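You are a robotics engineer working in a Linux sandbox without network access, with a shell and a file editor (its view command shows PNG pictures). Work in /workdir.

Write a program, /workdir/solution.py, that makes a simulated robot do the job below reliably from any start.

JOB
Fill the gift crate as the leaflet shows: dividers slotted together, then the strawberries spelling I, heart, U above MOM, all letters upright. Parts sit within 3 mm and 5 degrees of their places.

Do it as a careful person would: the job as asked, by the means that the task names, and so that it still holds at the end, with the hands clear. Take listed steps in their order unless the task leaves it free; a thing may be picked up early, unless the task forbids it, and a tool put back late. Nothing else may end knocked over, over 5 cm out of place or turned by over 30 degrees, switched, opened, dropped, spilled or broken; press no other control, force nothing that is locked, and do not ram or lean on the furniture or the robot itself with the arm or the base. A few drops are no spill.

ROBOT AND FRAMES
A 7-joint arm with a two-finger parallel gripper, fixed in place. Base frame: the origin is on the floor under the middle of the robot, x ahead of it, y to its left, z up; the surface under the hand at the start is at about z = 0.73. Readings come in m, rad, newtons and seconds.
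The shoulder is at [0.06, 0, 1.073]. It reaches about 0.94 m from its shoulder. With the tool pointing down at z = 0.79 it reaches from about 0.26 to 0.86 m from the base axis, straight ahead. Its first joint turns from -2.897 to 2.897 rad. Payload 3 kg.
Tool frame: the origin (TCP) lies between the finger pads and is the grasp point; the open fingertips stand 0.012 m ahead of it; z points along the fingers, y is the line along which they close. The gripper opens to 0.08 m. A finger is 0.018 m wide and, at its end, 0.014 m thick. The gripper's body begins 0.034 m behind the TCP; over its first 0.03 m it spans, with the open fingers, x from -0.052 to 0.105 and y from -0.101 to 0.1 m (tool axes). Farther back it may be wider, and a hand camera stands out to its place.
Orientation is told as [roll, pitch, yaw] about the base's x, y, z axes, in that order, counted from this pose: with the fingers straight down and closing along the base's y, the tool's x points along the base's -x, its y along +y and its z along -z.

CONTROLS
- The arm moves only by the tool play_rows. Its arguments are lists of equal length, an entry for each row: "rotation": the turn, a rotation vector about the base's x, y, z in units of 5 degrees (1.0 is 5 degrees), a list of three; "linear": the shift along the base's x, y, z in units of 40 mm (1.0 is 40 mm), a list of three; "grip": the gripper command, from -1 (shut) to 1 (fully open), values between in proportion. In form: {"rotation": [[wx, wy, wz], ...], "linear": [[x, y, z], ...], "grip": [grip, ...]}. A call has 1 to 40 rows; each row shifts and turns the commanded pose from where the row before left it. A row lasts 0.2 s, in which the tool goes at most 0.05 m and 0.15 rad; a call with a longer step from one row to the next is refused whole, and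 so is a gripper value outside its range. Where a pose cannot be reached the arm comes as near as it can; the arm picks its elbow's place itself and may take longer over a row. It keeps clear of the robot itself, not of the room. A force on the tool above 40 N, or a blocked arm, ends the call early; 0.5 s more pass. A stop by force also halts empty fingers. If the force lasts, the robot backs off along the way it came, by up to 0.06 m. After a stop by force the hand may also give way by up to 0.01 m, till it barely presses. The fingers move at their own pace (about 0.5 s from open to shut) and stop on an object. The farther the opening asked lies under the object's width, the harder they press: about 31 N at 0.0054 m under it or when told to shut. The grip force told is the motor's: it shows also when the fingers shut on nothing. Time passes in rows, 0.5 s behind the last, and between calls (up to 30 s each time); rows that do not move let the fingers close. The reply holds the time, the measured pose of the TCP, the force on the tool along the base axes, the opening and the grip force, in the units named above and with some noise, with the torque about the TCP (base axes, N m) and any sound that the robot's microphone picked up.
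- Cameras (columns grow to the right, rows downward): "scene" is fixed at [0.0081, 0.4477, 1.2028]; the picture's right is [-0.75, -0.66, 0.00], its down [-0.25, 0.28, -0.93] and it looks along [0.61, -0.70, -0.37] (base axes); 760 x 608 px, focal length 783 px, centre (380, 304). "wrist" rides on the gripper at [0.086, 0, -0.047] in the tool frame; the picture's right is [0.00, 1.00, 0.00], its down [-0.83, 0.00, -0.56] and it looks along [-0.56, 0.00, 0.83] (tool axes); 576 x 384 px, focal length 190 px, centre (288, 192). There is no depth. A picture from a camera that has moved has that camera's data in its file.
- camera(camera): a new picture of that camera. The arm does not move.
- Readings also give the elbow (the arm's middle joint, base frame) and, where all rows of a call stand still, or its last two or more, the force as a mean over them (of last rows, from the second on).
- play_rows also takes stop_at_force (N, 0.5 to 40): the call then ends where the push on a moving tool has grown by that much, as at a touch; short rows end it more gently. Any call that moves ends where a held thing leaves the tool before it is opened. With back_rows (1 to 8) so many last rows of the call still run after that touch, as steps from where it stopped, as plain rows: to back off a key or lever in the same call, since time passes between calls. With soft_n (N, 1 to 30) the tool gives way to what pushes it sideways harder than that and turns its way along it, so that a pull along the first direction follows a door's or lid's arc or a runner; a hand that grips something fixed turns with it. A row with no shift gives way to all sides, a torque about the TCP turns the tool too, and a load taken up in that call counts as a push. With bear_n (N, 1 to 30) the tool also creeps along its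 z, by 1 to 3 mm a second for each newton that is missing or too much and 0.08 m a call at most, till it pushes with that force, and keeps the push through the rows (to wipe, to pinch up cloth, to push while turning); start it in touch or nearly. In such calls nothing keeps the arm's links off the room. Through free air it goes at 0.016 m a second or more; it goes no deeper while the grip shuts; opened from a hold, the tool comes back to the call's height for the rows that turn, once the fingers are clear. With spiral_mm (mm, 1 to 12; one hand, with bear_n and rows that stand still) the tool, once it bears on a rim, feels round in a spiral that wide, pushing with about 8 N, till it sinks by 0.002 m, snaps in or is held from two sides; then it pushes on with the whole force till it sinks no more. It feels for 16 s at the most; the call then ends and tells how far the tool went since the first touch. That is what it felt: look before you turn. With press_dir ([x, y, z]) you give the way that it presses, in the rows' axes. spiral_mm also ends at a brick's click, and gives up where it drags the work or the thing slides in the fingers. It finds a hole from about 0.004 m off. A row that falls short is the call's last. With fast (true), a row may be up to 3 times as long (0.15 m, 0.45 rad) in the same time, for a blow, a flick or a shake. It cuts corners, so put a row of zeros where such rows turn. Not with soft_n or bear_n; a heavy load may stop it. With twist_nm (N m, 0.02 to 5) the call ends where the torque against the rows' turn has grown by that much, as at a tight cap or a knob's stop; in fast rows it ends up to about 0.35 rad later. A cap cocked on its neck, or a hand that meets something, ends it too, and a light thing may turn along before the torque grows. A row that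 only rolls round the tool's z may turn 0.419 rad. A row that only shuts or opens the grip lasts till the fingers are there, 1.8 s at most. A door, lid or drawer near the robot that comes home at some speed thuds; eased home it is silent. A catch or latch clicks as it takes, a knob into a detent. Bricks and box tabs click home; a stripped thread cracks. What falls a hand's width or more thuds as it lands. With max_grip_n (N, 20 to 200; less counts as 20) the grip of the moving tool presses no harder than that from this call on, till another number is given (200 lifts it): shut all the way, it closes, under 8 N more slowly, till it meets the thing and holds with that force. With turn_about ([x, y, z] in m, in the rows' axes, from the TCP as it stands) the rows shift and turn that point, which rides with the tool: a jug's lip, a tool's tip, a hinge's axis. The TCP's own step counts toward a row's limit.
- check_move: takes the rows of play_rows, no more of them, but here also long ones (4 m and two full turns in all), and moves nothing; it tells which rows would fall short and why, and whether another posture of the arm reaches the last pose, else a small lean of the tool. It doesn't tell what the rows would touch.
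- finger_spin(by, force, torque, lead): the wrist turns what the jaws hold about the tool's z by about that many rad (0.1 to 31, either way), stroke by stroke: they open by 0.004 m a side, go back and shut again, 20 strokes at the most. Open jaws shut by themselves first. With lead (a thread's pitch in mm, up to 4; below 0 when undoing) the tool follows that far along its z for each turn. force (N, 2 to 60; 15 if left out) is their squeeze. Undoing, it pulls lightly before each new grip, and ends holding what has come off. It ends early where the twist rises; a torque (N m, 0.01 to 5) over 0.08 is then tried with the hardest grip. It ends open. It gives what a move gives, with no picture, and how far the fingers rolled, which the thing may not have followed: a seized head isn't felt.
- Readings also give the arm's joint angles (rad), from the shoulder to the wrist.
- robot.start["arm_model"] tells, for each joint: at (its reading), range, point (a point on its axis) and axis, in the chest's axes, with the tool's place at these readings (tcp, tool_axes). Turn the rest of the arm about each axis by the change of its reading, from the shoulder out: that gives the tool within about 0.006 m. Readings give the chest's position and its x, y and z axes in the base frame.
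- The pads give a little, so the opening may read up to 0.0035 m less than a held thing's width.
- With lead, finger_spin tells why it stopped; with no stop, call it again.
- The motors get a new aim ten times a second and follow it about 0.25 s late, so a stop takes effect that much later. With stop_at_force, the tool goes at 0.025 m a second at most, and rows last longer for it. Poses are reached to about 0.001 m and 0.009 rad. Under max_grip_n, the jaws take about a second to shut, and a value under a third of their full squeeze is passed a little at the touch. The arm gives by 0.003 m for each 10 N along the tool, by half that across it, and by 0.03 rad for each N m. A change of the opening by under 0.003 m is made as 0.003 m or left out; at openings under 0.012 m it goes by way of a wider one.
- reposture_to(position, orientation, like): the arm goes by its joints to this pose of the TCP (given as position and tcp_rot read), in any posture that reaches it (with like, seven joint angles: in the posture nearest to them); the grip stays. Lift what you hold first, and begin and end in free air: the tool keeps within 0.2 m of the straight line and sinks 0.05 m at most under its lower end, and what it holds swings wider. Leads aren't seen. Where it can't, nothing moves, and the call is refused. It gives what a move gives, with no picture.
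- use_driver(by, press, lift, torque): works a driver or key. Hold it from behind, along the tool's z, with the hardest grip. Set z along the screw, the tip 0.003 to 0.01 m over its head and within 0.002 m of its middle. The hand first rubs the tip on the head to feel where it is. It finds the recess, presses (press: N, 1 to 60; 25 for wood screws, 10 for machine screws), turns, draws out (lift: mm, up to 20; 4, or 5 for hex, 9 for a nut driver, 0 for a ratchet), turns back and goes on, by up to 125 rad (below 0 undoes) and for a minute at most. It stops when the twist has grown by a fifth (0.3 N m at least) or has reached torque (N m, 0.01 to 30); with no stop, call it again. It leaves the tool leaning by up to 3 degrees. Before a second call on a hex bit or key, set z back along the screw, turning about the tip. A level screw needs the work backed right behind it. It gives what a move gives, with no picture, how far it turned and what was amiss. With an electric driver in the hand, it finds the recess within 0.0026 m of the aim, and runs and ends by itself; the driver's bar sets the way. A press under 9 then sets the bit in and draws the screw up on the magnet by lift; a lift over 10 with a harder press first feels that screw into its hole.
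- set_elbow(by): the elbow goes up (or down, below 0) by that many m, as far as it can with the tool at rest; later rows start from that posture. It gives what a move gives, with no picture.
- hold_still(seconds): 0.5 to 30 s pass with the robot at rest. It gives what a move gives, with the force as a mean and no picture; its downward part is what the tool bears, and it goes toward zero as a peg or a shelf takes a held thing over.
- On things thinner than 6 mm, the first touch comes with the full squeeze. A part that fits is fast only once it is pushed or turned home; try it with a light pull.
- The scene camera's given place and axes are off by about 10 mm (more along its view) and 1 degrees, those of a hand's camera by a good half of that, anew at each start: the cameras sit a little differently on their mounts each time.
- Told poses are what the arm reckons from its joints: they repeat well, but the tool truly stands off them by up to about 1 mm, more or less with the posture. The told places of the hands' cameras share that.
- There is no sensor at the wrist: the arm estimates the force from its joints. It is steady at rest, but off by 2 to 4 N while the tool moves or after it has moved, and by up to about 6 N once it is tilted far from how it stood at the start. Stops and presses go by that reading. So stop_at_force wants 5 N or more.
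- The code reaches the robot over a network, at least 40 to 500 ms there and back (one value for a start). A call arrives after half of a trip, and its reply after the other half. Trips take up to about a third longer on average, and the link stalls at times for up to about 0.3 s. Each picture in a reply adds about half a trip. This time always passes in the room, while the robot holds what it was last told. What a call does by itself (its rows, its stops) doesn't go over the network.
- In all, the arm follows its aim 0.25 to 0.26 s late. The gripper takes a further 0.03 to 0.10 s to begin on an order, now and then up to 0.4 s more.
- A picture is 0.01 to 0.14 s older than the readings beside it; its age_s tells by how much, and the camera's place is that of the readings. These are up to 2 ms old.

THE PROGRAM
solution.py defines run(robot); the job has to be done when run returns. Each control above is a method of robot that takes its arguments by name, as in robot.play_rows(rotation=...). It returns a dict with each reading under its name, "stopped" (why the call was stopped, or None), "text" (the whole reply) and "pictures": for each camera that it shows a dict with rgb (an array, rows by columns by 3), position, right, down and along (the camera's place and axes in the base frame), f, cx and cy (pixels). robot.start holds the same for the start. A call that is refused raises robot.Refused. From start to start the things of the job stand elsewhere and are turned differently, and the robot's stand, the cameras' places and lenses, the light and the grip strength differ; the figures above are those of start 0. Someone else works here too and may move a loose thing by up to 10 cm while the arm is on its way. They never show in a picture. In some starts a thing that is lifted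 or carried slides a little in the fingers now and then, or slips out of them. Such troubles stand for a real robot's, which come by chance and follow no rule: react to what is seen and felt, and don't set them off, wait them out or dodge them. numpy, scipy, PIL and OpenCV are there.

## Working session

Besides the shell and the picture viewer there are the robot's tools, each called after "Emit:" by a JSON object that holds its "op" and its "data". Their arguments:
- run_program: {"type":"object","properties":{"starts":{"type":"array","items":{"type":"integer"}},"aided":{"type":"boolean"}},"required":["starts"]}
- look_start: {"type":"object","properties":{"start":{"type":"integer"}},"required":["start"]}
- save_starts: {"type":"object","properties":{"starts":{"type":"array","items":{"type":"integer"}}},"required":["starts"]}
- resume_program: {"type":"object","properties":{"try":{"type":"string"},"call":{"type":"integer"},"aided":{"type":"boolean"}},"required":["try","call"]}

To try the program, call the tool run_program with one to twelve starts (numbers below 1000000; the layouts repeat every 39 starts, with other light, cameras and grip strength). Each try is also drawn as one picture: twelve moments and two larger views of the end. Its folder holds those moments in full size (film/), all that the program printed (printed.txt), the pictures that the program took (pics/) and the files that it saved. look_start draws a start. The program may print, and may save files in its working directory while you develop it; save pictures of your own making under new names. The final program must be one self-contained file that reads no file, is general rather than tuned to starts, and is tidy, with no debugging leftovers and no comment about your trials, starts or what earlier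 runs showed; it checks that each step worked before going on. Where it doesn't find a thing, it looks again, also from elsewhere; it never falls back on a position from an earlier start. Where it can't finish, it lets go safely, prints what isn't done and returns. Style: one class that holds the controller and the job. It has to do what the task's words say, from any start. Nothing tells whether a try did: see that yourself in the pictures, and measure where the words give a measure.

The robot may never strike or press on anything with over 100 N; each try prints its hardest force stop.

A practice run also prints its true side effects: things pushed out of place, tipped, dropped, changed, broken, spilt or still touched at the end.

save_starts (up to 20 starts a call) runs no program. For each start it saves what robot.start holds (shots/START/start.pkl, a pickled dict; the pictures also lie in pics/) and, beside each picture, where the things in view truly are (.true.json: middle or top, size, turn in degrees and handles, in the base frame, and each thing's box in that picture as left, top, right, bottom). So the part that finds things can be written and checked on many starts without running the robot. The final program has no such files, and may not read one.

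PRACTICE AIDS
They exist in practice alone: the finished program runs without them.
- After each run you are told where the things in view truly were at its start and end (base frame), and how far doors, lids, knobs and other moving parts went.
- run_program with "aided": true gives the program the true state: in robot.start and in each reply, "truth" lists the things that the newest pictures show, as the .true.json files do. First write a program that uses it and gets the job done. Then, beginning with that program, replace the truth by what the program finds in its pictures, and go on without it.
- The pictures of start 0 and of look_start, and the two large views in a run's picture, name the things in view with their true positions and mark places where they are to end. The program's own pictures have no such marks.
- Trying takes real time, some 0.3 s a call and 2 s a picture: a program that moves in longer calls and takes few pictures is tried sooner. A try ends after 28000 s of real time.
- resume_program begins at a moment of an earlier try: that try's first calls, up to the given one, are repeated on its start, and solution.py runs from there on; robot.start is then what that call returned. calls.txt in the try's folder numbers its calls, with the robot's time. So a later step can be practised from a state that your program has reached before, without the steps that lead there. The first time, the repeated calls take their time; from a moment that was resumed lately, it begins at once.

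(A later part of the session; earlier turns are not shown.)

View /workdir/v/a.png

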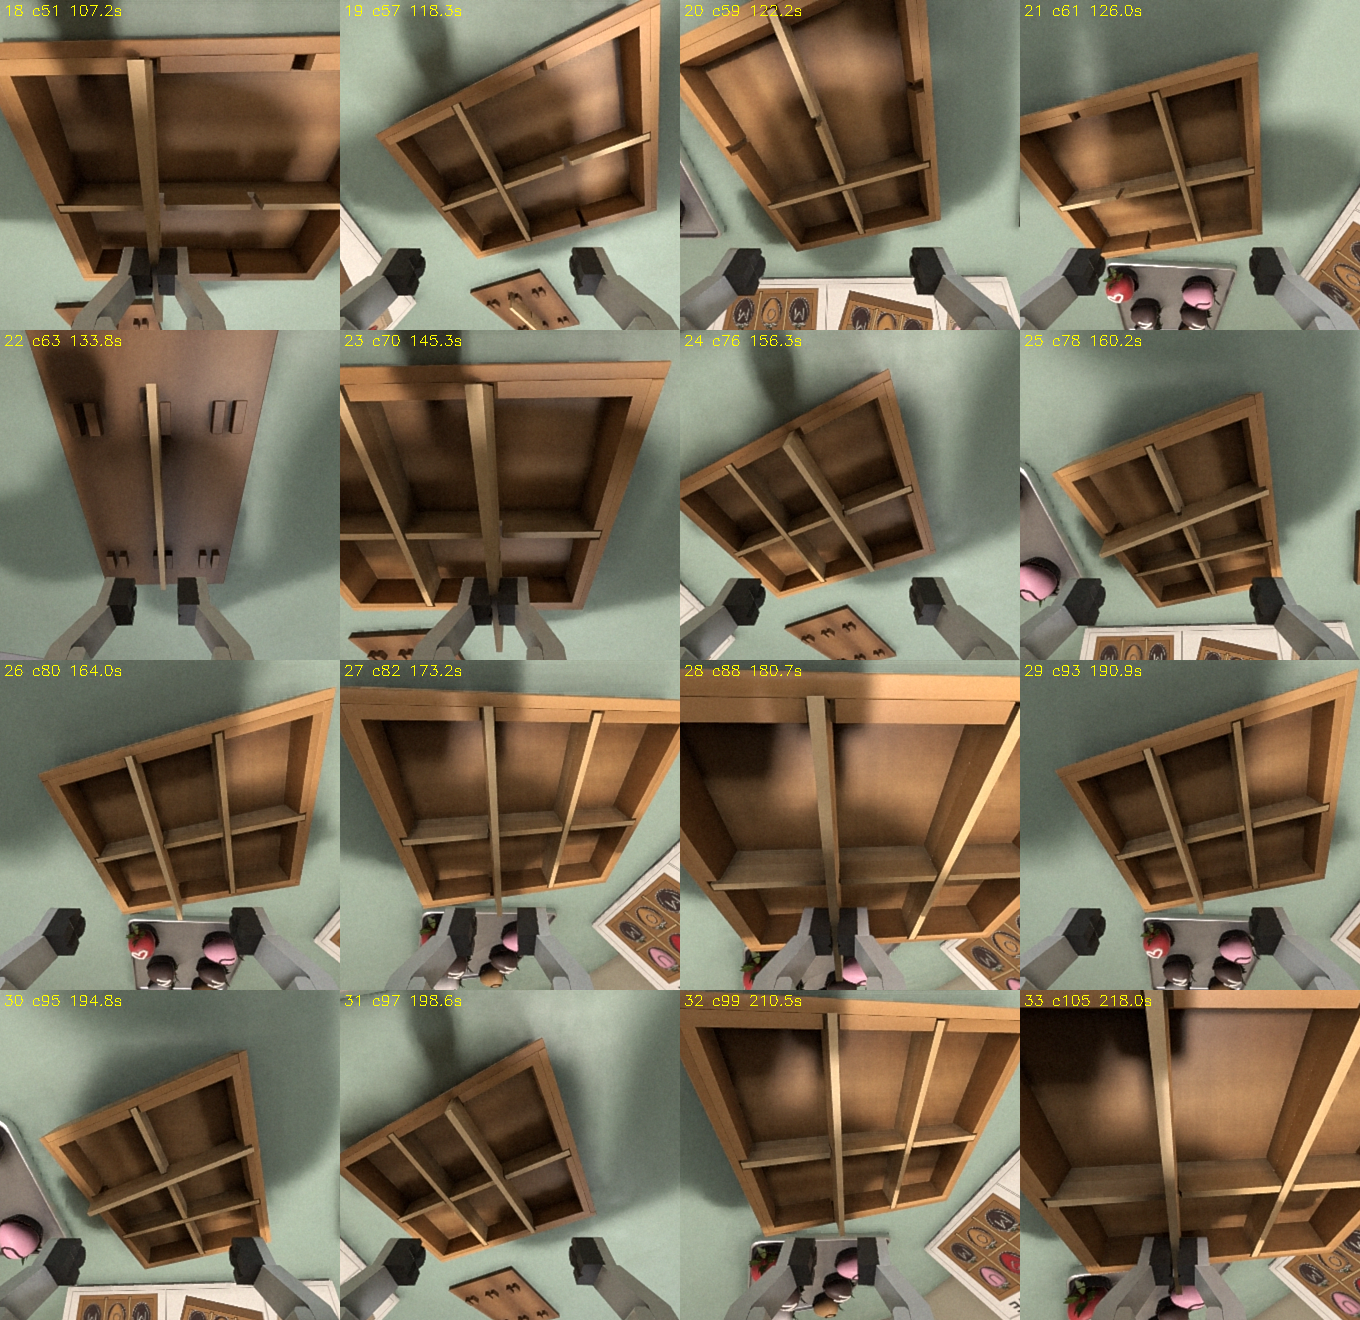

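```bash
cd /workdir && sed -n 1,400p src/e_job.py
```

```text
# ---------------------------------------------------------------- controller and job

class GiftCrateJob:
    """Each place is filled in rounds of finding, taking, putting and measuring a part. A step that doesn't work
    raises RuntimeError, and the next round goes on from whatever the hand holds and the camera sees."""

    def __init__(self, robot):
        self.robot = robot
        self.held = self.stray = None
        self.read(robot.start)
        self.aim, self.opening = self.hand, OPEN
        self.told_camera = inv(self.hand) @ make_view(robot.start["pictures"]["wrist"]).told
        self.mount, self.calibrated = np.eye(4), False
        self.crate = self.rack = self.leaflet = None
        self.loose, self.bare_spots = [], []
        self.start_afresh()
        self.filled, self.beyond_reach = set(), []
        self.troubled = self.cramped = False
        self.crate_draws = 0

    # ------------------------------------------------------------ moving

    def read(self, reply):
        self.hand = frame(Rotation.from_euler("xyz", reply["tcp_rot"]).as_matrix(), reply["position"])
        self.width, self.squeeze = reply["grip_width"], reply["gripper_force"]

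    def play(self, poses, **options):
        """Takes the hand through the poses, one to a row. Tells why it was stopped, if it was."""
        for first in range(0, len(poses), 40):
            chain = [self.aim] + poses[first:first + 40]
            steps = list(zip(chain, chain[1:]))
            reply = self.robot.play_rows(
                rotation=[(to_twist(b @ inv(a))[3:] / (5 * DEG)).tolist() for a, b in steps],
                linear=[((b - a)[:3, 3] / 0.04).tolist() for a, b in steps],
                grip=[self.opening / 0.04 - 1] * len(steps), **options)
            self.read(reply)
            stopped = reply["stopped"] or ("out of reach" if "out of reach" in reply["text"] else None)
            self.aim = self.hand if stopped else chain[-1] @ from_twist(0.4 * to_twist(inv(chain[-1]) @ self.hand))
            self.check_held(stopped)
            if stopped:
                return stopped
        return None

    def holds(self, shape):
        """Whether the closing fingers press at a width that such a part can have."""
        least, most = (0, 27 * MM) if is_divider(shape) else (8 * MM, 62 * MM)
        return self.squeeze > 3 and max(least, self.opening + 1.2 * MM) < self.width < most

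    def check_held(self, stopped):
        if self.held and ("left the tool" in (stopped or "") or not self.holds(self.held.shape)):
            self.stray, self.held = thing(self.held.shape, self.hand @ self.held.pose, sure=False), None
            self.set_grip(self.width + 10 * MM)
            raise RuntimeError("it slipped out of the fingers")

    def path(self, goals, step, swing=0.14):
        poses = [self.aim]
        for goal in goals:
            poses += between(poses[-1], goal, step, swing)
        return poses[1:]

    def move(self, *goals, step=30 * MM):
        poses = self.path(goals, step)
        stopped = self.play(poses + poses[-1:])
        if stopped == "out of reach":
            self.beyond_reach.append(goals[-1])
            self.cramped = True
        if stopped:
            raise RuntimeError(f"a move was stopped: {stopped}")

    def can_reach(self, hand):
        return reachable(hand) and not any(swing_between(hand, other) < 25 * DEG and apart(hand, other)
                                           < 0.015 + 0.2 * tilt_of(other) for other in self.beyond_reach)

    def leaflet_gap(self, hand):
        return clearance(hand, OPEN, [self.leaflet] if self.leaflet else [])

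    def unfold(self):
        """Brings the arm back to its usual posture, with the hand upright and well over the table."""
        self.cramped = False
        self.play(self.path([raised(self.aim, max(0, TABLE_Z + 0.15 - self.lowest(self.aim)))], 20 * MM))
        x, y, _ = within_reach(pulled_in(self.hand, 0.03), nearest=0.42)[:3, 3]
        heading = azimuth((x, y))
        self.read(self.robot.reposture_to(position=[x, y, TABLE_Z + 0.25], orientation=[0, 0, heading],
                                          like=[heading, 0, 0, 2.1, 0, 1, 0]))
        self.aim = self.hand

    def feel(self, *goals, force=8):
        """Goes slowly through the goals until something is touched. Tells how far is left to go."""
        self.play(self.path(goals, 4 * MM, 0.02), stop_at_force=force)
        return (inv(goals[-1]) @ self.hand)[2, 3]

    def settle(self, goal, within):
        for _ in range(3):
            if apart(self.hand, goal) < within:
                break
            self.aim = self.hand
            self.move(goal)

    def set_grip(self, opening, **options):
        self.opening = min(opening, OPEN)
        self.play([self.aim] * 2, **options)

    def lowest(self, hand):
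        """The height of the lowest point of the hand and of what it holds."""
        points = corners_of(hand_boxes(self.opening)).reshape(-1, 3)
        if self.held:
            points = np.vstack([points, apply(self.held.pose, self.held.shape.solid)])
        return apply(hand, points)[:, 2].min()

    def travel(self, goal):
        """Up, across and down to the goal, drawing back from the leaflet where that is in the way."""
        if apart(self.aim, goal) < 15 * MM and swing_between(self.aim, goal) < 15 * DEG:
            return self.move(goal)
        depth = max(hand[2, 3] - self.lowest(hand) for hand in [self.aim] + self.path([goal], 1))
        z = depth + (LADEN_PASS_Z if self.held else EMPTY_PASS_Z)
        up, over = (raised(hand, max(0, z - hand[2, 3])) for hand in (self.aim, goal))
        for back in (0, 0.04, 0.08, 0.14):
            goals = [up] + [pulled_in(hand, back) for hand in (up, over) if back] + [over, goal]
            if all(self.leaflet_gap(hand) > 5 * MM for hand in self.path(goals, 0.02)):
                break
        return self.move(*goals, step=(25 if self.held else 40) * MM)

    # ------------------------------------------------------------ what is known

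    def target(self, index):
        return self.crate.pose @ PLACES[index].within

    def contents(self, but=None):
        return [thing(PLACES[index].shape, self.target(index)) for index in self.filled - {but}]

    def things(self, but=None):
        known = [self.crate, self.rack, self.leaflet] + self.contents() + self.loose
        return [other for other in known if other and other is not but]

    def missing(self):
        return [place.shape for index, place in enumerate(PLACES) if index not in self.filled]

    def found(self, shape):
        return [part for part in self.loose if part.shape is shape and part.sure]

    def note_loose(self, parts):
        """Newly seen parts replace those known at their places, and the oldest of their kind."""
        kept, missing = [], self.missing()
        for part in sorted(parts + self.loose, key=lambda each: not each.sure):
            room = sum(shape is part.shape for shape in missing) - sum(each.shape is part.shape for each in kept)
            if room > 0 and all(norm(middle_of(part) - middle_of(each)) > (8 if is_divider(each.shape) else 22) * MM
                                for each in kept):
                kept.append(part)
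        self.loose = kept

    def forget(self, part):
        self.loose = [other for other in self.loose if other is not part]

    def note_crate(self, found):
        """It takes less to confirm the crate where it was than to find it elsewhere. It is the same when turned
        half round; the message keeps the direction it had."""
        if not found or (self.calibrated and abs(found.pose[2, 3] - TABLE_Z) > 5 * MM):
            return False
        unmoved = (self.crate and apart(found.pose, self.crate.pose) < 1.5 * MM
                   and swing_between(found.pose, self.crate.pose) < 1 * DEG)
        if found.quality < (0.58 if unmoved else 0.7):
            return False
        heading = yaw_of(self.crate.pose) if self.filled else azimuth(found.pose[:3, 3]) - 80 * DEG
        if abs(wrap(yaw_of(found.pose) - heading)) > np.pi / 2:
            found.pose = found.pose @ level(0, 0, 0, np.pi)
        self.crate = found
        return True

    # ------------------------------------------------------------ looking

    def look(self):
        view = make_view(self.robot.camera(camera="wrist")["pictures"]["wrist"], self.mount)
        view.hand = view.told @ inv(self.told_camera)
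        view.screens = [(view.hand, finger_boxes(self.width, (1 if self.calibrated else 7) * MM))]
        return screened(view, [self.leaflet] if self.leaflet else [])

    def look_over(self, point, height, ahead=0.0, turned=0.0, pitch=0.0):
        hand = level(*point[:2], TABLE_Z + height, azimuth(point) + turned * DEG)
        hand = within_reach(hand @ frame(turn(y=pitch * DEG), (ahead, 0, 0)))
        hand = max((pulled_in(hand, by) for by in np.arange(0, 0.3, 0.02)),
                   key=lambda each: (self.leaflet_gap(each) > 10 * MM, self.can_reach(each)))
        if not self.held:
            self.opening = OPEN
        self.travel(hand)
        return self.look()

    def look_around(self, point, height):
        """Views of a point from three sides."""
        turns = (90, 5, -80) if wrist_turn(self.hand) > 5 * DEG else (-80, 5, 90)
        return [self.look_over(point, height, turned=turned) for turned in turns]

    def stations(self, first_side):
        """Points of the table around the crate, beginning on its left (1) or right (-1)."""
        middle = self.crate.pose[:3, 3]
        ahead = outward(middle)
        left = np.cross((0, 0, 1), ahead)
        for out, aside in ((0, 0.24), (0, 0), (-0.17, 0.2), (-0.17, 0), (-0.05, 0.36), (0.1, 0.24),
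                           (0, -0.24), (-0.17, -0.2)):
            yield middle + out * ahead + aside * first_side * left

    def see_crate(self, view):
        """Finds the crate in this view, where it last was or elsewhere."""
        if self.held:
            view = screened(view, [thing(self.held.shape, view.hand @ self.held.pose)])
        found = self.crate and find_crate_near(screened(view, self.contents() + self.loose), self.crate.pose,
                                               12 * MM, self.calibrated)
        if not found or found.quality < 0.8:
            found = best_of([found, find_crate(view, self.calibrated)])
        return self.note_crate(found)

    def locate_crate(self):
        """A view from high over the crate. Where that doesn't show it, the hand looks along the table."""
        for _ in range(3):
            if self.crate:
                above = self.crate.pose
                view = self.look_over(above[:3, 3], 0.22, -0.04)
                if self.see_crate(view):
                    if apart(above, self.crate.pose) < 0.12:
                        return view
                    continue
            heading = azimuth(self.crate.pose[:3, 3] if self.crate else self.robot.start["position"])
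            points = [SHOULDER + turn(z=heading + aside * DEG) @ [0.5, 0, 0] for aside in (0, 25, -25, 50, -50)]
            if not any(self.see_crate(self.look_over(point, 0.22)) for point in points):
                break
        raise RuntimeError("the crate was not found")

    def calibrate(self):
        """Finds how the camera sits on the hand from views of the crate from several sides."""
        views, matches, misfit = [], [], np.inf
        for height, ahead, turned, pitch in ((0.11, 0, 0, 0), (0.08, 0, -90, 0), (0.11, -0.04, -30, -20),
                                             (0.12, 0.02, 30, 20), (0.08, 0, 90, 0), (0.08, 0, 150, 0)):
            view = self.look_over(self.crate.pose[:3, 3], height, ahead, turned, pitch)
            found = find_crate_near(view, self.crate.pose, 25 * MM, calibrated=False)
            if found and found.quality > 0.65:
                views.append(view)
                matches += found.matches
                self.mount, self.crate.pose, misfit = solve_mount(views, matches, self.crate.pose)
        self.calibrated = len(views) >= 5 and misfit < 1.2
        if not self.calibrated:
            self.mount, self.crate = np.eye(4), None
            raise RuntimeError("the views of the crate don't agree")

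    def see_leaflet(self):
        view = self.locate_crate()
        middle = self.crate.pose[:3, 3]
        view.screens = view.screens[:1]
        pose = find_leaflet(view, middle + 0.2 * outward(middle))
        if pose is not None:
            self.leaflet = thing(LEAFLET, pose)

    def see_table(self):
        """Notes patches of bare table before the crate, where a berry can be set down and taken anew."""
        middle = self.crate.pose[:3, 3]
        view = self.look_over(middle - 0.16 * outward(middle), 0.2)
        bare, places = from_above(view, greenness(view).astype(np.float32), TABLE_Z, 10 * MM)
        room = cv2.distanceTransform((bare > 0.4).astype(np.uint8), cv2.DIST_L2, 5) * 10 * MM
        reach = norm(places[..., :2] - SHOULDER[:2], axis=2)
        fit_for_use = (room > 45 * MM) & (reach > 0.34) & (reach < 0.72)
        self.bare_spots = list(zip(places[fit_for_use], room[fit_for_use]))

    def see_berries(self, view):
        seen = find_berries(screened(view, [self.crate] + self.contents()), self.missing())
        for part in seen:
            part.sure = part.quality > SURE
        placed = self.contents()
        self.note_loose([part for part in seen if all(apart(part.pose, each.pose) > 22 * MM for each in placed)])

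    def see_dividers(self, view):
        view = screened(view, [self.crate])
        found = find_rack(view, self.crate.pose)
        if found and found.quality > 0.6:
            standing = find_dividers_in(view, found.pose)
            if standing or not self.rack or apart(found.pose, self.rack.pose) < 0.12:
                self.rack = found
            self.note_loose(standing)

    def see_part(self, view, part):
        """Finds a loose part again from the one view that the hand has above it. A pose that was measured from
        several sides is only confirmed."""
        view = screened(view, self.things(but=part))
        if part.view_count > 1:
            found = fit([view], part.shape, part.pose, (1, 1, 1, 2, 2, 2), (3, 2, 2))
            return part if found.quality > 0.25 and norm(middle_of(found) - middle_of(part)) < 5 * MM else None
        if is_divider(part.shape):
            starts = search(view, part.shape, [part.pose @ level(0, 0, 0, a * DEG) for a in (-2, 0, 2)], 6 * MM)
            found = best_of(fit([view], part.shape, start, (3, 5, 0.5, 0.5, 0.3, 5), (3, 2, 2)) for start in starts)
        else:
            found = find_berry_near(view, part.shape, part.pose[:3, 3], 14 * MM)
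        return found if found and found.quality > SURE else None

    def see_held(self, view):
        """Measures how the held part sits in the fingers; it is taken to have slid only where the picture shows so."""
        shape, fits, view = self.held.shape, [], screened(view, [self.crate] + self.contents())
        swings = (0, 4, -4) if is_divider(shape) else (0,)
        freedom = (0.4, 1, 1, 0.3, 0.4, 1) if is_divider(shape) else (1, 3, 2, 0.5, 0.5, 4)
        for slid, swung in product((0, 3, 6, 9), swings):
            pose = view.hand @ frame(turn(y=swung * DEG), (0, 0, -slid * MM)) @ self.held.pose
            found = fit([view], shape, pose, freedom, (3, 2, 2, 2))
            found.quality -= 0.01 * slid + 0.1 * bool(swung)
            fits.append(found)
        found = best_of(fits)
        self.held.pose = inv(view.hand) @ found.pose
        return found

    def find_in(self, views, guess, radius):
        """Finds the crate, if it is near, and then a part that may lie any way up."""
        before = self.crate.pose
        if apart(guess.pose, before) < 0.16 and self.see_crate(views[1]):
            near = [screened(view, self.contents() + self.loose + [guess]) for view in views]
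            self.note_crate(fit(near, CRATE, self.crate.pose, (3, 3, 0.5, 0.1, 0.1, 3), (2, 2)))
            if is_over(guess.pose, before):
                guess = thing(guess.shape, self.crate.pose @ inv(before) @ guess.pose)
        known = [other for other in self.things() if other.sure]
        found = find_anyhow(views, guess, known, radius)
        within = inv(self.crate.pose) @ found.pose
        if not is_divider(found.shape) and tilt_of(within) < 4 * DEG and abs(within[2, 3] - CRATE_FLOOR) < 2.5 * MM \
                and is_over(found.pose, self.crate.pose):
            standing = self.crate.pose @ level(*within[:2, 3], CRATE_FLOOR, yaw_of(within))
            found.pose = fit([screened(view, known) for view in views], found.shape, standing,
                             (3, 3, 0.01, 0.01, 0.01, 5), (2, 2)).pose
        return found

    def examine(self, guess):
        """Measures a part from close by. Notes it as a loose one if it is surely there."""
        found = self.find_in(self.look_around(middle_of(guess), 0.11), guess, 30 * MM)
        if found.sure:
            self.note_loose([found])
        return found

    def search_for(self, shape, last_seen=None):
        """Looks for a part where it was last seen and then all over the table, however it may lie."""
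        see = self.see_dividers if is_divider(shape) else self.see_berries
        wanted = sum(each is shape for each in self.missing())
        if last_seen is None:
            see(self.locate_crate())
            kin = [part.pose[:3, 3] for part in self.loose if is_divider(part.shape) == is_divider(shape)]
            if kin:
                see(self.look_over(np.mean(kin, axis=0), 0.11 if is_divider(shape) else 0.17, 0.02))
            wanted = 1
            for part in [each for each in self.loose if each.shape is shape and not self.found(shape)]:
                self.forget(part)
                self.examine(part)
        for point in [last_seen] * (last_seen is not None) + list(self.stations(1 if is_divider(shape) else -1)):
            if len(self.found(shape)) >= wanted:
                break
            views = self.look_around(point, 0.17)
            see(views[1])
            if len(self.found(shape)) < wanted:
                likeliest = self.find_in(views, thing(shape, level(*point[:2], TABLE_Z)), 0.13)
                if likeliest.quality > 0.15:
                    self.examine(likeliest)

    # ------------------------------------------------------------ taking

    def goals(self, shape, target, in_hand):
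        """The hand's poses that bring a held part to the target; a divider may go in either way round."""
        flips = (0, np.pi) if is_divider(shape) else (0,)
        hands = [target @ level(0, 0, 0, flip) @ inv(in_hand) for flip in flips]
        return sorted((hand for hand in hands if self.can_reach(hand) and self.leaflet_gap(hand) > 3 * MM),
                      key=wrist_strain)

    def start_afresh(self):
        """Forgets the grips and drags that didn't help. The limit tells how poor a grip is still worth trying."""
        self.failed_grips, self.drags, self.grip_limit = [], [], GRIP_LIMIT

    def plan_grip(self, part, target):
        """The best way to take a part: firm, clear of other things, and leading straight to the target."""
        others, best = self.things(but=part), SimpleNamespace(cost=np.inf)
        for way in sorted(grips(part, is_over(part.pose, self.crate.pose)), key=lambda each: each.cost):
            if way.cost >= best.cost:
                break
            lift = -min(headroom(way.hand, way.opening, others), 0)
            way.hand = raised(way.hand, lift)
            if lift > way.spare or not (self.can_reach(way.hand) and self.can_reach(backed(way.hand))):
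                continue
            coming_down = clearance(way.hand, way.opening, others, HOVER)
            gap = min(coming_down, clearance(way.hand, way.opening - 12 * MM, others)) / MM
            way.cost += 3 * np.clip(4 - gap, 0, 3) + 25 * max(0, 1 - gap) + 50 * max(0, -0.5 - gap)
            if way.kind == "across" and not self.goals(part.shape, target, inv(way.hand) @ part.pose):
                way.cost += 25
            way.cost += 30 * sum(norm((way.hand - hand)[:3, 3]) < 9 * MM and swing_between(way.hand, hand) < 25 * DEG
                                 for hand in self.failed_grips)
            if way.cost < best.cost:
                best = way
        return best

    def hover(self, part, target):
        way = self.plan_grip(part, target)
        if way.cost == np.inf:
            raise RuntimeError("the fingers can't get at it")
        self.opening = way.opening
        self.travel(backed(way.hand))
        return way

    def approach(self, part, target):
        """Brings the open hand over a part and makes sure that it is still there. Returns the planned grip."""
        for _ in range(3):
            self.hover(part, target)
```

```bash
cd /workdir && sed -n 400,780p src/e_job.py
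```

```text
            self.hover(part, target)
            found = self.see_part(self.look(), part)
            if not found:
                raise RuntimeError("it is no longer where it was")
            before, part.pose = part.pose, found.pose
            if apart(before, part.pose) < 8 * MM and swing_between(before, part.pose) < 12 * DEG:
                break
        return self.hover(part, target)

    def drag(self, part):
        """Draws a part that leaves the fingers no room towards free table, with the shut fingers on top of it."""
        others, middle = self.things(but=part), middle_of(part)
        shift = way_out(self.look_over(middle, 0.17), part, others, self.drags)
        outline = apply(part.pose, part.shape.solid)
        top = outline[norm(outline[:, :2] - middle[:2], axis=1) < 20 * MM, 2].max()
        hand = roomiest([level(*(middle + share * shift + aside)[:2], top + FINGERTIP, yaw * DEG)
                         for share in (0, 0.2) for aside in oval((4 * MM, 4 * MM), 0, 4) for yaw in range(0, 360, 10)],
                        0, others)
        self.forget(part)
        self.drags.append(shift)
        self.stray, self.opening, self.grip_limit = part, 0.0, GRIP_LIMIT + 90
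        self.travel(raised(hand, 20 * MM))
        self.feel(raised(hand, -10 * MM), force=6)
        self.stray = thing(part.shape, frame(None, shift) @ part.pose)
        self.play(self.path([frame(None, shift) @ self.aim], 3 * MM), bear_n=6)
        self.aim = self.hand
        self.move(backed(self.aim), step=15 * MM)

    def scoop(self, way):
        """Raises a divider that lies on the rim: the ledge behind one pad lifts its top edge while the other
        pad holds its foot, until it stands between the fingers."""
        start = way.hand
        for pad, opening, ledge in SCOOP[1:]:
            self.opening = opening * MM
            self.move(start @ level(0, way.side * (pad + opening / 2 - 12) * MM, (ledge + 3) * MM), step=4 * MM)

    def enclose(self, part, target):
        """Brings the open fingers down on both sides of a part. Returns the planned grip."""
        self.forget(part)
        self.stray = part
        way = self.approach(part, target)
        self.failed_grips.append(way.hand)
        self.grip_limit -= 45
        self.move(backed(way.hand, 30 * MM))
        left = self.feel(way.hand)
        if left > 2.5 * MM:
            raise RuntimeError("the fingers met something on their way down")
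        if way.kind == "edges":
            self.move(raised(way.hand, max(left, 0) + 0.3 * MM))
        return way

    def grip(self, part, way):
        """Shuts the fingers on the enclosed part and notes how it sits in them."""
        in_hand = inv(self.hand) @ part.pose
        if way.kind == "scoop":
            self.scoop(way)
            in_hand = level(in_hand[0, 3], 0, -22 * MM)
        self.set_grip(way.shut, max_grip_n=200 if way.kind in ("faces", "scoop") else 20)
        if not self.holds(part.shape) or self.width > way.opening - MM:
            self.set_grip(self.width + 10 * MM)
            raise RuntimeError("the fingers missed it")
        if way.kind == "faces":
            upright = np.sign(in_hand[2, 2])
            length_way = unit(in_hand[:3, 0] * [1, 0, 1])
            across = np.array([0, upright * np.sign(length_way[0]), 0])
            in_hand[:3, :3] = np.c_[length_way, across, np.cross(length_way, across)]
        if way.kind != "pinch":
            in_hand[1, 3] -= apply(in_hand, part.shape.middle)[1]
        self.held = SimpleNamespace(shape=part.shape, pose=in_hand, direct=way.kind in ("faces", "scoop", "across"))
        self.stray = None

    def take(self, part, target):
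        way = self.enclose(part, target)
        self.grip(part, way)
        self.move(raised(self.aim, 12 * MM), step=6 * MM)
        if way.kind == "faces" and is_over(part.pose, self.crate.pose) and not self.see_crate(self.look()):
            self.feel(way.hand)
            self.let_go()
            raise RuntimeError("the crate came up with it")
        self.start_afresh()

    # ------------------------------------------------------------ putting

    def let_go(self, expected=None, wider=12 * MM):
        """Opens and backs off. What was held is then expected at this pose, and has to be looked at."""
        if self.held:
            self.stray = thing(self.held.shape, self.hand @ self.held.pose if expected is None else expected)
        self.held = None
        self.set_grip(self.width + wider)
        self.move(backed(self.aim), step=15 * MM)

    def is_ready(self, target):
        """Whether the held part can go to its target in this grip."""
        shape, pose = self.held.shape, self.held.pose
        if is_divider(shape):
            middle = apply(pose, shape.middle)
            sits_well = self.width < 7 * MM and fingers_fit(shape, middle[0])
        else:
            sits_well = abs(pose[1, 2]) < 0.16
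        return self.held.direct and sits_well and tilt_of(pose) < 25 * DEG and bool(self.goals(shape, target, pose))

    def aim_at(self, index):
        """Brings the held part over its place, checking part and crate in one picture.
        Returns the hand's pose that seats it."""
        def seating():
            if not self.is_ready(self.target(index)):
                raise RuntimeError("it can't go into its place in this grip")
            return self.goals(self.held.shape, self.target(index), self.held.pose)[0]

        for _ in range(4):
            goal = seating()
            if is_divider(self.held.shape):
                self.travel(raised(goal, 32 * MM))
            elif apart(self.aim, goal) > 10 * MM or swing_between(self.aim, goal) > 12 * DEG:
                self.travel(raised(goal, 44 * MM))
            view = self.look()
            self.see_held(view)
            if not self.see_crate(view):
                self.locate_crate()
            elif apart(goal, seating()) < 5 * MM:
                return seating()
        self.held.direct = False
        raise RuntimeError("it doesn't come to rest over its place")

    def insert_divider(self, index):
        """One end goes into its slot first and slides up to the wall; the other end then fits too."""
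        seat = self.aim_at(index) @ self.held.pose
        side, half = np.sign(-self.held.pose[2, 0] or 1), self.held.shape.length / 2
        steps = [seat @ frame(turn(y=side * rise * MM / (2 * half)), (side * (half + shift * MM), 0, lift * MM))
                 @ level(-side * half, 0, 0) @ inv(self.held.pose)
                 for shift, lift, rise in ((-1.5, 29, 18), (-1.5, 15, 18), (1.5, 15, 18), (2.5, 15, 3),
                                           (1.7, 10, 0), (1.7, -1, 0))]
        self.move(steps[0])
        left = self.feel(*steps[1:], force=12)
        self.let_go(seat if left < 6 * MM else None)

    def press_home(self, part, index):
        """Pushes a divider that stands in its slots down with the shut fingers, nearer to its higher end."""
        target = self.target(index)
        low, high = divider_feet(part, target)[np.argsort(divider_feet(part, target)[:, 2])]
        along = 0.6 * high[0] * (high[2] - low[2] > 3 * MM)
        hands = [target @ level(along, 0, DIVIDER_HEIGHT + FINGERTIP, flip) for flip in (0, np.pi)]
        hand = min(hands, key=wrist_strain)
        self.forget(part)
        self.stray, self.opening = thing(part.shape, target), 0.0
        self.travel(raised(hand, 25 * MM))
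        self.feel(raised(hand, -3 * MM), force=22)
        self.move(backed(hand), step=15 * MM)

    def lay_on_rim(self, index):
        """Lays the held divider flat across the crate's rim, from where it can be scooped up the right way."""
        shape = self.held.shape
        along = apply(self.held.pose, shape.middle)[0]
        if self.width < 7 * MM:
            lying = frame(turn(x=-22 * DEG)) @ level(0, 0, -25 * MM) @ level(along, 0, 0)
        else:
            slope = np.arcsin(self.held.pose[2, 0] * np.sign(self.held.pose[0, 0]))
            lying = frame(turn(y=-slope), apply(self.held.pose, shape.middle)) @ level(0, 0, -3 * MM)
        place = raised(self.target(index), DIVIDER_HEIGHT)
        spots = ([place @ level(0, 0, 0, np.pi / 2)] if shape is LONG
                 else [place @ level(side * 16 * MM, 0, 0) for side in (1, -1)])
        hands = [spot @ level(0, 0, 0, flip) @ inv(lying) for spot in spots for flip in (0, np.pi)]
        hand = roomiest(hands, 40 * MM, self.things())
        self.travel(raised(hand, 25 * MM))
        self.feel(hand, force=6)
        self.let_go(wider=OPEN if self.width < 7 * MM else 10 * MM)

    def set_berry(self, index):
        goal = self.aim_at(index)
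        fingers = apply(goal, corners_of(finger_boxes(self.width)))[..., 2].min()
        goal = raised(goal, max(0, self.crate.pose[2, 3] + CRATE_HEIGHT + 1.5 * MM - fingers))
        self.move(raised(goal, np.clip((self.aim - goal)[2, 3], 0, 30 * MM)))
        if self.feel(goal) > 2.5 * MM:
            self.held.direct = False
            raise RuntimeError("it met something over its cell")
        self.settle(goal, 1 * MM)
        self.let_go(self.target(index), wider=10 * MM)

    def nudge(self, part, index):
        """Slides a berry within its cell to its place. The fingers only reach its top; shut all the way, they
        would climb it and pin it to the floor. A second move makes up for what the arm gives."""
        target = self.target(index)
        self.enclose(part, target)
        self.start_afresh()
        in_hand = inv(self.hand) @ part.pose
        in_hand[1, 3] -= apply(in_hand, part.shape.middle)[1]
        goal = target @ inv(in_hand)
        goal = raised(goal, (self.hand - goal)[2, 3] + 0.5 * MM)
        self.set_grip(27 * MM, max_grip_n=20)
        self.play(self.path([goal] * 2, 2 * MM))
        self.play(self.path([frame(None, (goal - self.hand)[:3, 3] * [1, 1, 0]) @ self.aim] * 2, 2 * MM))
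        self.stray = thing(part.shape, target)
        self.let_go(wider=10 * MM)

    def park(self, index):
        """Sets the held berry down on the table, as upright as may be and turned as its place wants."""
        shape, others = self.held.shape, self.things()
        releases = []
        for lean, tilt in zip(RELEASE_LEANS, tilt_left(self.held.pose[:3, 2])):
            hand = frame(lean, (0, 0, TABLE_Z))
            hand = raised(hand, TABLE_Z - apply(hand @ self.held.pose, shape.hull)[:, 2].min())
            drop = max(0, -headroom(hand, self.width + 12 * MM, []))
            releases.append((max(tilt / DEG, 10) + 0.1 * tilt / DEG + 0.5 * drop / MM, raised(hand, drop)))
        release = min(releases, key=lambda entry: entry[0])[1]
        heading = yaw_of(self.target(index)) - yaw_of(release @ self.held.pose)
        solids = cKDTree(np.vstack([apply(other.pose, other.shape.solid)[:, :2] for other in others]))
        spots = sorted(self.bare_spots, key=lambda spot: norm(spot[0] - self.hand[:3, 3])
                       - 4 * min(spot[1], solids.query(spot[0][:2])[0], 80 * MM))
        for (spot, _), off in product(spots[:200:5], sorted(range(-180, 180, 15), key=abs)):
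            hand = level(*spot[:2], 0, heading + off * DEG) @ release
            if self.can_reach(hand) and reachable(raised(hand, 0.06)) and clearance(hand, OPEN, others) > 8 * MM:
                self.travel(raised(hand, 15 * MM))
                self.feel(raised(hand, 0.5 * MM), force=6)
                return self.let_go()
        self.see_table()
        raise RuntimeError("there is no room to set it down")

    def set_down(self):
        """Lowers what is held until it touches, on bare table if any is known, and lets go."""
        if self.bare_spots:
            spot, _ = max(self.bare_spots, key=lambda each: each[1])
            self.travel(frame(self.aim[:3, :3], spot + [0, 0, 0.1]))
            self.bare_spots = [each for each in self.bare_spots if norm(each[0] - spot) > 80 * MM]
        self.feel(raised(self.aim, TABLE_Z - self.lowest(self.aim)), force=6)
        self.let_go()

    def put(self, index):
        divider = is_divider(self.held.shape)
        if self.is_ready(self.target(index)):
            (self.insert_divider if divider else self.set_berry)(index)
        else:
            (self.lay_on_rim if divider else self.park)(index)

    # ------------------------------------------------------------ the job

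    def is_seated(self, part, index, patience):
        """Whether a part lies at its place. At first it is held to well within what the job allows."""
        shift, swing = misplacement(part, self.target(index))
        return shift < (2.5 - patience) * MM and swing < (4.3 - patience) * DEG

    def is_handy(self, crate):
        """Whether the upright hand, turned one way or the other, gets to each place of a crate that stands so."""
        def gets_to(place):
            yaws = (0, np.pi) if is_divider(place.shape) else (np.pi / 2, -np.pi / 2)
            hands = [crate @ place.within @ level(0, 0, 27 * MM, yaw) for yaw in yaws]
            return any(reachable(hand) and self.leaflet_gap(hand) > 10 * MM for hand in hands)
        return all(map(gets_to, PLACES))

    def draw_crate(self):
        """Slides a crate that stands too far out, or too near the leaflet, over bare table, held by one wall."""
        self.crate_draws += 1
        self.locate_crate()
        crate = self.crate.pose
        view = self.look_over(pulled_in(crate, 0.08)[:3, 3], 0.2)
        shift = clearest_shift(view, crate, [
            shift for shift in level_grid(0.13, 10 * MM)
            if shift @ outward(crate[:3, 3]) < 0 and self.is_handy(pulled_in(frame(None, shift) @ crate, -15 * MM))])
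        self.opening = 30 * MM
        hand = roomiest(wall_grips(crate), self.opening, self.things())
        self.travel(backed(hand))
        if self.feel(hand) > 2.5 * MM:
            raise RuntimeError("the fingers met something at the crate's wall")
        self.set_grip(0.0, max_grip_n=20)
        self.feel(frame(None, shift) @ self.aim, force=15)
        self.crate.pose = frame(None, (self.hand - hand)[:3, 3] * [1, 1, 0]) @ crate
        self.let_go(wider=20 * MM)
        self.locate_crate()

    def prepare(self):
        if not self.crate:
            self.see_crate(self.look())
        self.see_leaflet()
        self.calibrate()
        self.see_leaflet()
        self.see_table()

    def advance(self, index, patience):
        """One round of work on a place."""
        shape = PLACES[index].shape
        if not self.calibrated:
            self.prepare()
        if self.held and self.held.shape is not shape:
            return self.set_down()
        if self.stray:
            stray, self.stray = self.stray, None
            if not (stray.sure and self.examine(stray).sure):
                self.search_for(stray.shape, middle_of(stray))
        if not self.held:
            if self.crate_draws < 3 and not self.is_handy(self.crate.pose):
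                return self.draw_crate()
            if not self.found(shape):
                self.search_for(shape)
            if not self.found(shape):
                raise RuntimeError("it was not found")
            target = self.target(index)
            part = min(self.found(shape),
                       key=lambda each: (not is_nearly_home(each, target), apart(each.pose, self.crate.pose)))
            if self.is_seated(part, index, patience):
                self.forget(part)
                return self.filled.add(index)
            if is_nearly_home(part, target):
                return (self.press_home if is_divider(shape) else self.nudge)(part, index)
            if self.plan_grip(part, target).cost > self.grip_limit:
                return self.drag(part)
            self.take(part, target)
        return self.put(index)

    def back_off(self):
        """Gets the hand clear of whatever stopped it."""
        self.aim = self.hand
        if self.lowest(self.hand) < LADEN_PASS_Z:
            self.play(self.path([backed(self.aim, 30 * MM)], 10 * MM))
        if self.cramped:
            self.unfold()

    def attempt(self, name, step, *arguments):
        """Gives what a step gives. Where it doesn't work, says why, and the next attempt first backs off."""
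        try:
            if self.troubled:
                self.troubled = False
                self.back_off()
            return step(*arguments)
        except (RuntimeError, ValueError, cv2.error, self.robot.Refused) as trouble:
            print(f"{name}: {trouble}")
            self.troubled = True
            return None

    def fill(self, index):
        name = PLACES[index].shape.name
        for count in range(ROUNDS):
            if index not in self.filled:
                self.attempt(name, self.advance, index, np.clip((14 - count) / 8, 0, 1))
        for _ in range(3):
            if self.held:
                self.attempt(name, self.set_down)
        self.start_afresh()
        return index in self.filled

    def review(self):
        """Looks the filled crate over. Gives the places whose parts seem to have been disturbed."""
        self.locate_crate()
        views = self.look_around(self.crate.pose[:3, 3], 0.13)
        self.note_crate(fit([screened(view, self.contents()) for view in views], CRATE, self.crate.pose,
                            (3, 3, 0.5, 0.1, 0.1, 3), (2, 2)))
        doubtful = []
        for index in sorted(self.filled):
            shape, others = PLACES[index].shape, [self.crate] + self.contents(but=index)
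            freedom, least, patience = (((1, 1, 3, 1, 2, 1), 0.45, -0.5) if is_divider(shape)
                                        else ((4, 4, 0.3, 0.3, 0.3, 8), SURE, 0.5))
            found = fit([screened(view, others) for view in views], shape, self.target(index), freedom)
            if found.quality < least or not self.is_seated(found, index, patience):
                doubtful.append(index)
        return doubtful

    def withdraw(self):
        self.move(raised(self.aim, max(0, TABLE_Z + 0.2 - self.aim[2, 3])))

    def run(self):
        for index, place in enumerate(PLACES):
            if not self.fill(index) and is_divider(place.shape):
                break
        else:
            for _ in range(3):
                doubtful = self.attempt("last look", self.review)
                if doubtful == []:
                    break
                for index in doubtful or []:
                    self.filled.remove(index)
                    self.stray = thing(PLACES[index].shape, self.target(index))
                    self.fill(index)
        self.attempt("hand", self.withdraw)
        undone = [shape.name for shape in self.missing()]
        print(f"Not in place: {', '.join(undone)}." if undone else "The crate is filled.")


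def run(robot):
    GiftCrateJob(robot).run()
```

```bash
cd /workdir && ls runs | tail -30; cat runs/061_start213/printed.txt; sed -n 60,220p runs/061_start213/calls.txt | cut -c1-170
```

```text
057_start205
057_start206
057_start207
057_start208
057_start209
057_start210
057_start211
058_start35
059_start14
059_start15
059_start21
059_start22
059_start29
059_start35
060_start201
061_start209
061_start212
061_start213
061_start214
061_start215
061_start216
061_start217
061_start218
061_start219
061_start220
061_start221
061_start222
062_start212
062_start213
062_start218
short divider: the crate came up with it
short divider: the crate came up with it
short divider: the crate came up with it
short divider: the crate came up with it
short divider: the crate came up with it
short divider: the crate came up with it
The crate is filled.
60 125.8 s play_rows
61 126.0 s camera
62 133.6 s play_rows
63 133.8 s camera
64 135.1 s play_rows
65 136.2 s play_rows
66 138.4 s play_rows
67 139.7 s play_rows
68 141.2 s play_rows
69 145.1 s play_rows
70 145.3 s camera
71 147.0 s play_rows
72 150.7 s play_rows
73 152.0 s play_rows
74 153.7 s play_rows
75 156.2 s play_rows
76 156.3 s camera
77 160.0 s play_rows
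78 160.2 s camera
79 163.8 s play_rows
80 164.0 s camera
81 173.0 s play_rows
82 173.2 s camera
83 174.4 s play_rows
84 175.5 s play_rows
85 177.8 s play_rows
86 179.1 s play_rows
87 180.6 s play_rows
88 180.7 s camera
89 185.7 s play_rows
90 187.0 s play_rows
91 188.7 s play_rows
92 190.8 s play_rows
93 190.9 s camera
94 194.6 s play_rows
95 194.8 s camera
96 198.4 s play_rows
97 198.6 s camera
98 210.3 s play_rows
99 210.5 s camera
100 211.7 s play_rows
101 212.8 s play_rows
102 215.1 s play_rows
103 216.4 s play_rows
104 217.8 s play_rows
105 218.0 s camera
106 222.6 s play_rows
107 223.8 s play_rows
108 225.5 s play_rows
109 227.8 s play_rows
110 228.0 s camera
111 231.7 s play_rows
112 231.8 s camera
113 235.5 s play_rows
114 235.7 s camera
115 245.2 s play_rows
116 245.4 s camera
117 246.7 s play_rows
118 247.8 s play_rows
119 250.1 s play_rows
120 251.3 s play_rows
121 252.8 s play_rows
122 253.0 s camera
123 259.0 s play_rows
124 260.7 s play_rows
125 262.3 s play_rows
126 264.6 s play_rows
127 264.8 s camera
128 268.5 s play_rows
129 268.6 s camera
130 272.3 s play_rows
131 272.5 s camera
132 277.0 s play_rows
133 277.2 s camera
134 281.0 s play_rows
135 283.4 s play_rows
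136 286.5 s play_rows
137 288.1 s play_rows
138 291.1 s play_rows
139 291.2 s camera
140 294.9 s play_rows
141 295.1 s camera
142 298.8 s play_rows
143 298.9 s camera
144 312.1 s play_rows
145 312.2 s camera
146 313.5 s play_rows
147 314.6 s play_rows
148 316.9 s play_rows
149 318.1 s play_rows
150 319.6 s play_rows
151 319.8 s camera
152 325.0 s play_rows
153 326.7 s play_rows
154 328.3 s play_rows
155 330.7 s play_rows
156 330.8 s camera
157 334.5 s play_rows
158 334.7 s camera
159 338.3 s play_rows
160 338.5 s camera
161 346.7 s play_rows
162 346.8 s camera
163 348.2 s play_rows
164 349.2 s play_rows
165 351.5 s play_rows
166 352.8 s play_rows
167 354.3 s play_rows
168 354.4 s camera
169 359.0 s play_rows
170 361.1 s play_rows
171 362.8 s play_rows
172 365.1 s play_rows
173 365.3 s camera
174 368.9 s play_rows
175 369.1 s camera
176 372.8 s play_rows
177 372.9 s camera
178 382.2 s play_rows
179 382.3 s camera
180 383.6 s play_rows
181 384.7 s play_rows
182 387.0 s play_rows
183 388.3 s play_rows
184 389.7 s play_rows
185 389.9 s camera
186 395.3 s play_rows
187 396.8 s play_rows
188 398.4 s play_rows
189 400.6 s play_rows
190 400.8 s camera
191 404.4 s play_rows
192 404.6 s camera
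193 408.3 s play_rows
194 408.4 s camera
195 417.4 s play_rows
196 417.5 s camera
197 418.8 s play_rows
198 419.9 s play_rows
199 422.2 s play_rows
200 423.4 s play_rows
201 424.9 s play_rows
202 425.1 s camera
203 426.6 s play_rows
204 426.8 s camera
205 428.4 s play_rows
206 432.3 s play_rows
207 433.6 s play_rows
208 435.2 s play_rows
209 437.1 s play_rows
210 437.3 s camera
211 441.0 s play_rows
212 441.1 s camera
213 444.8 s play_rows
214 445.0 s camera
215 449.6 s play_rows
216 449.8 s camera
217 457.4 s play_rows
218 457.5 s camera
219 465.3 s play_rows
220 465.5 s camera
```

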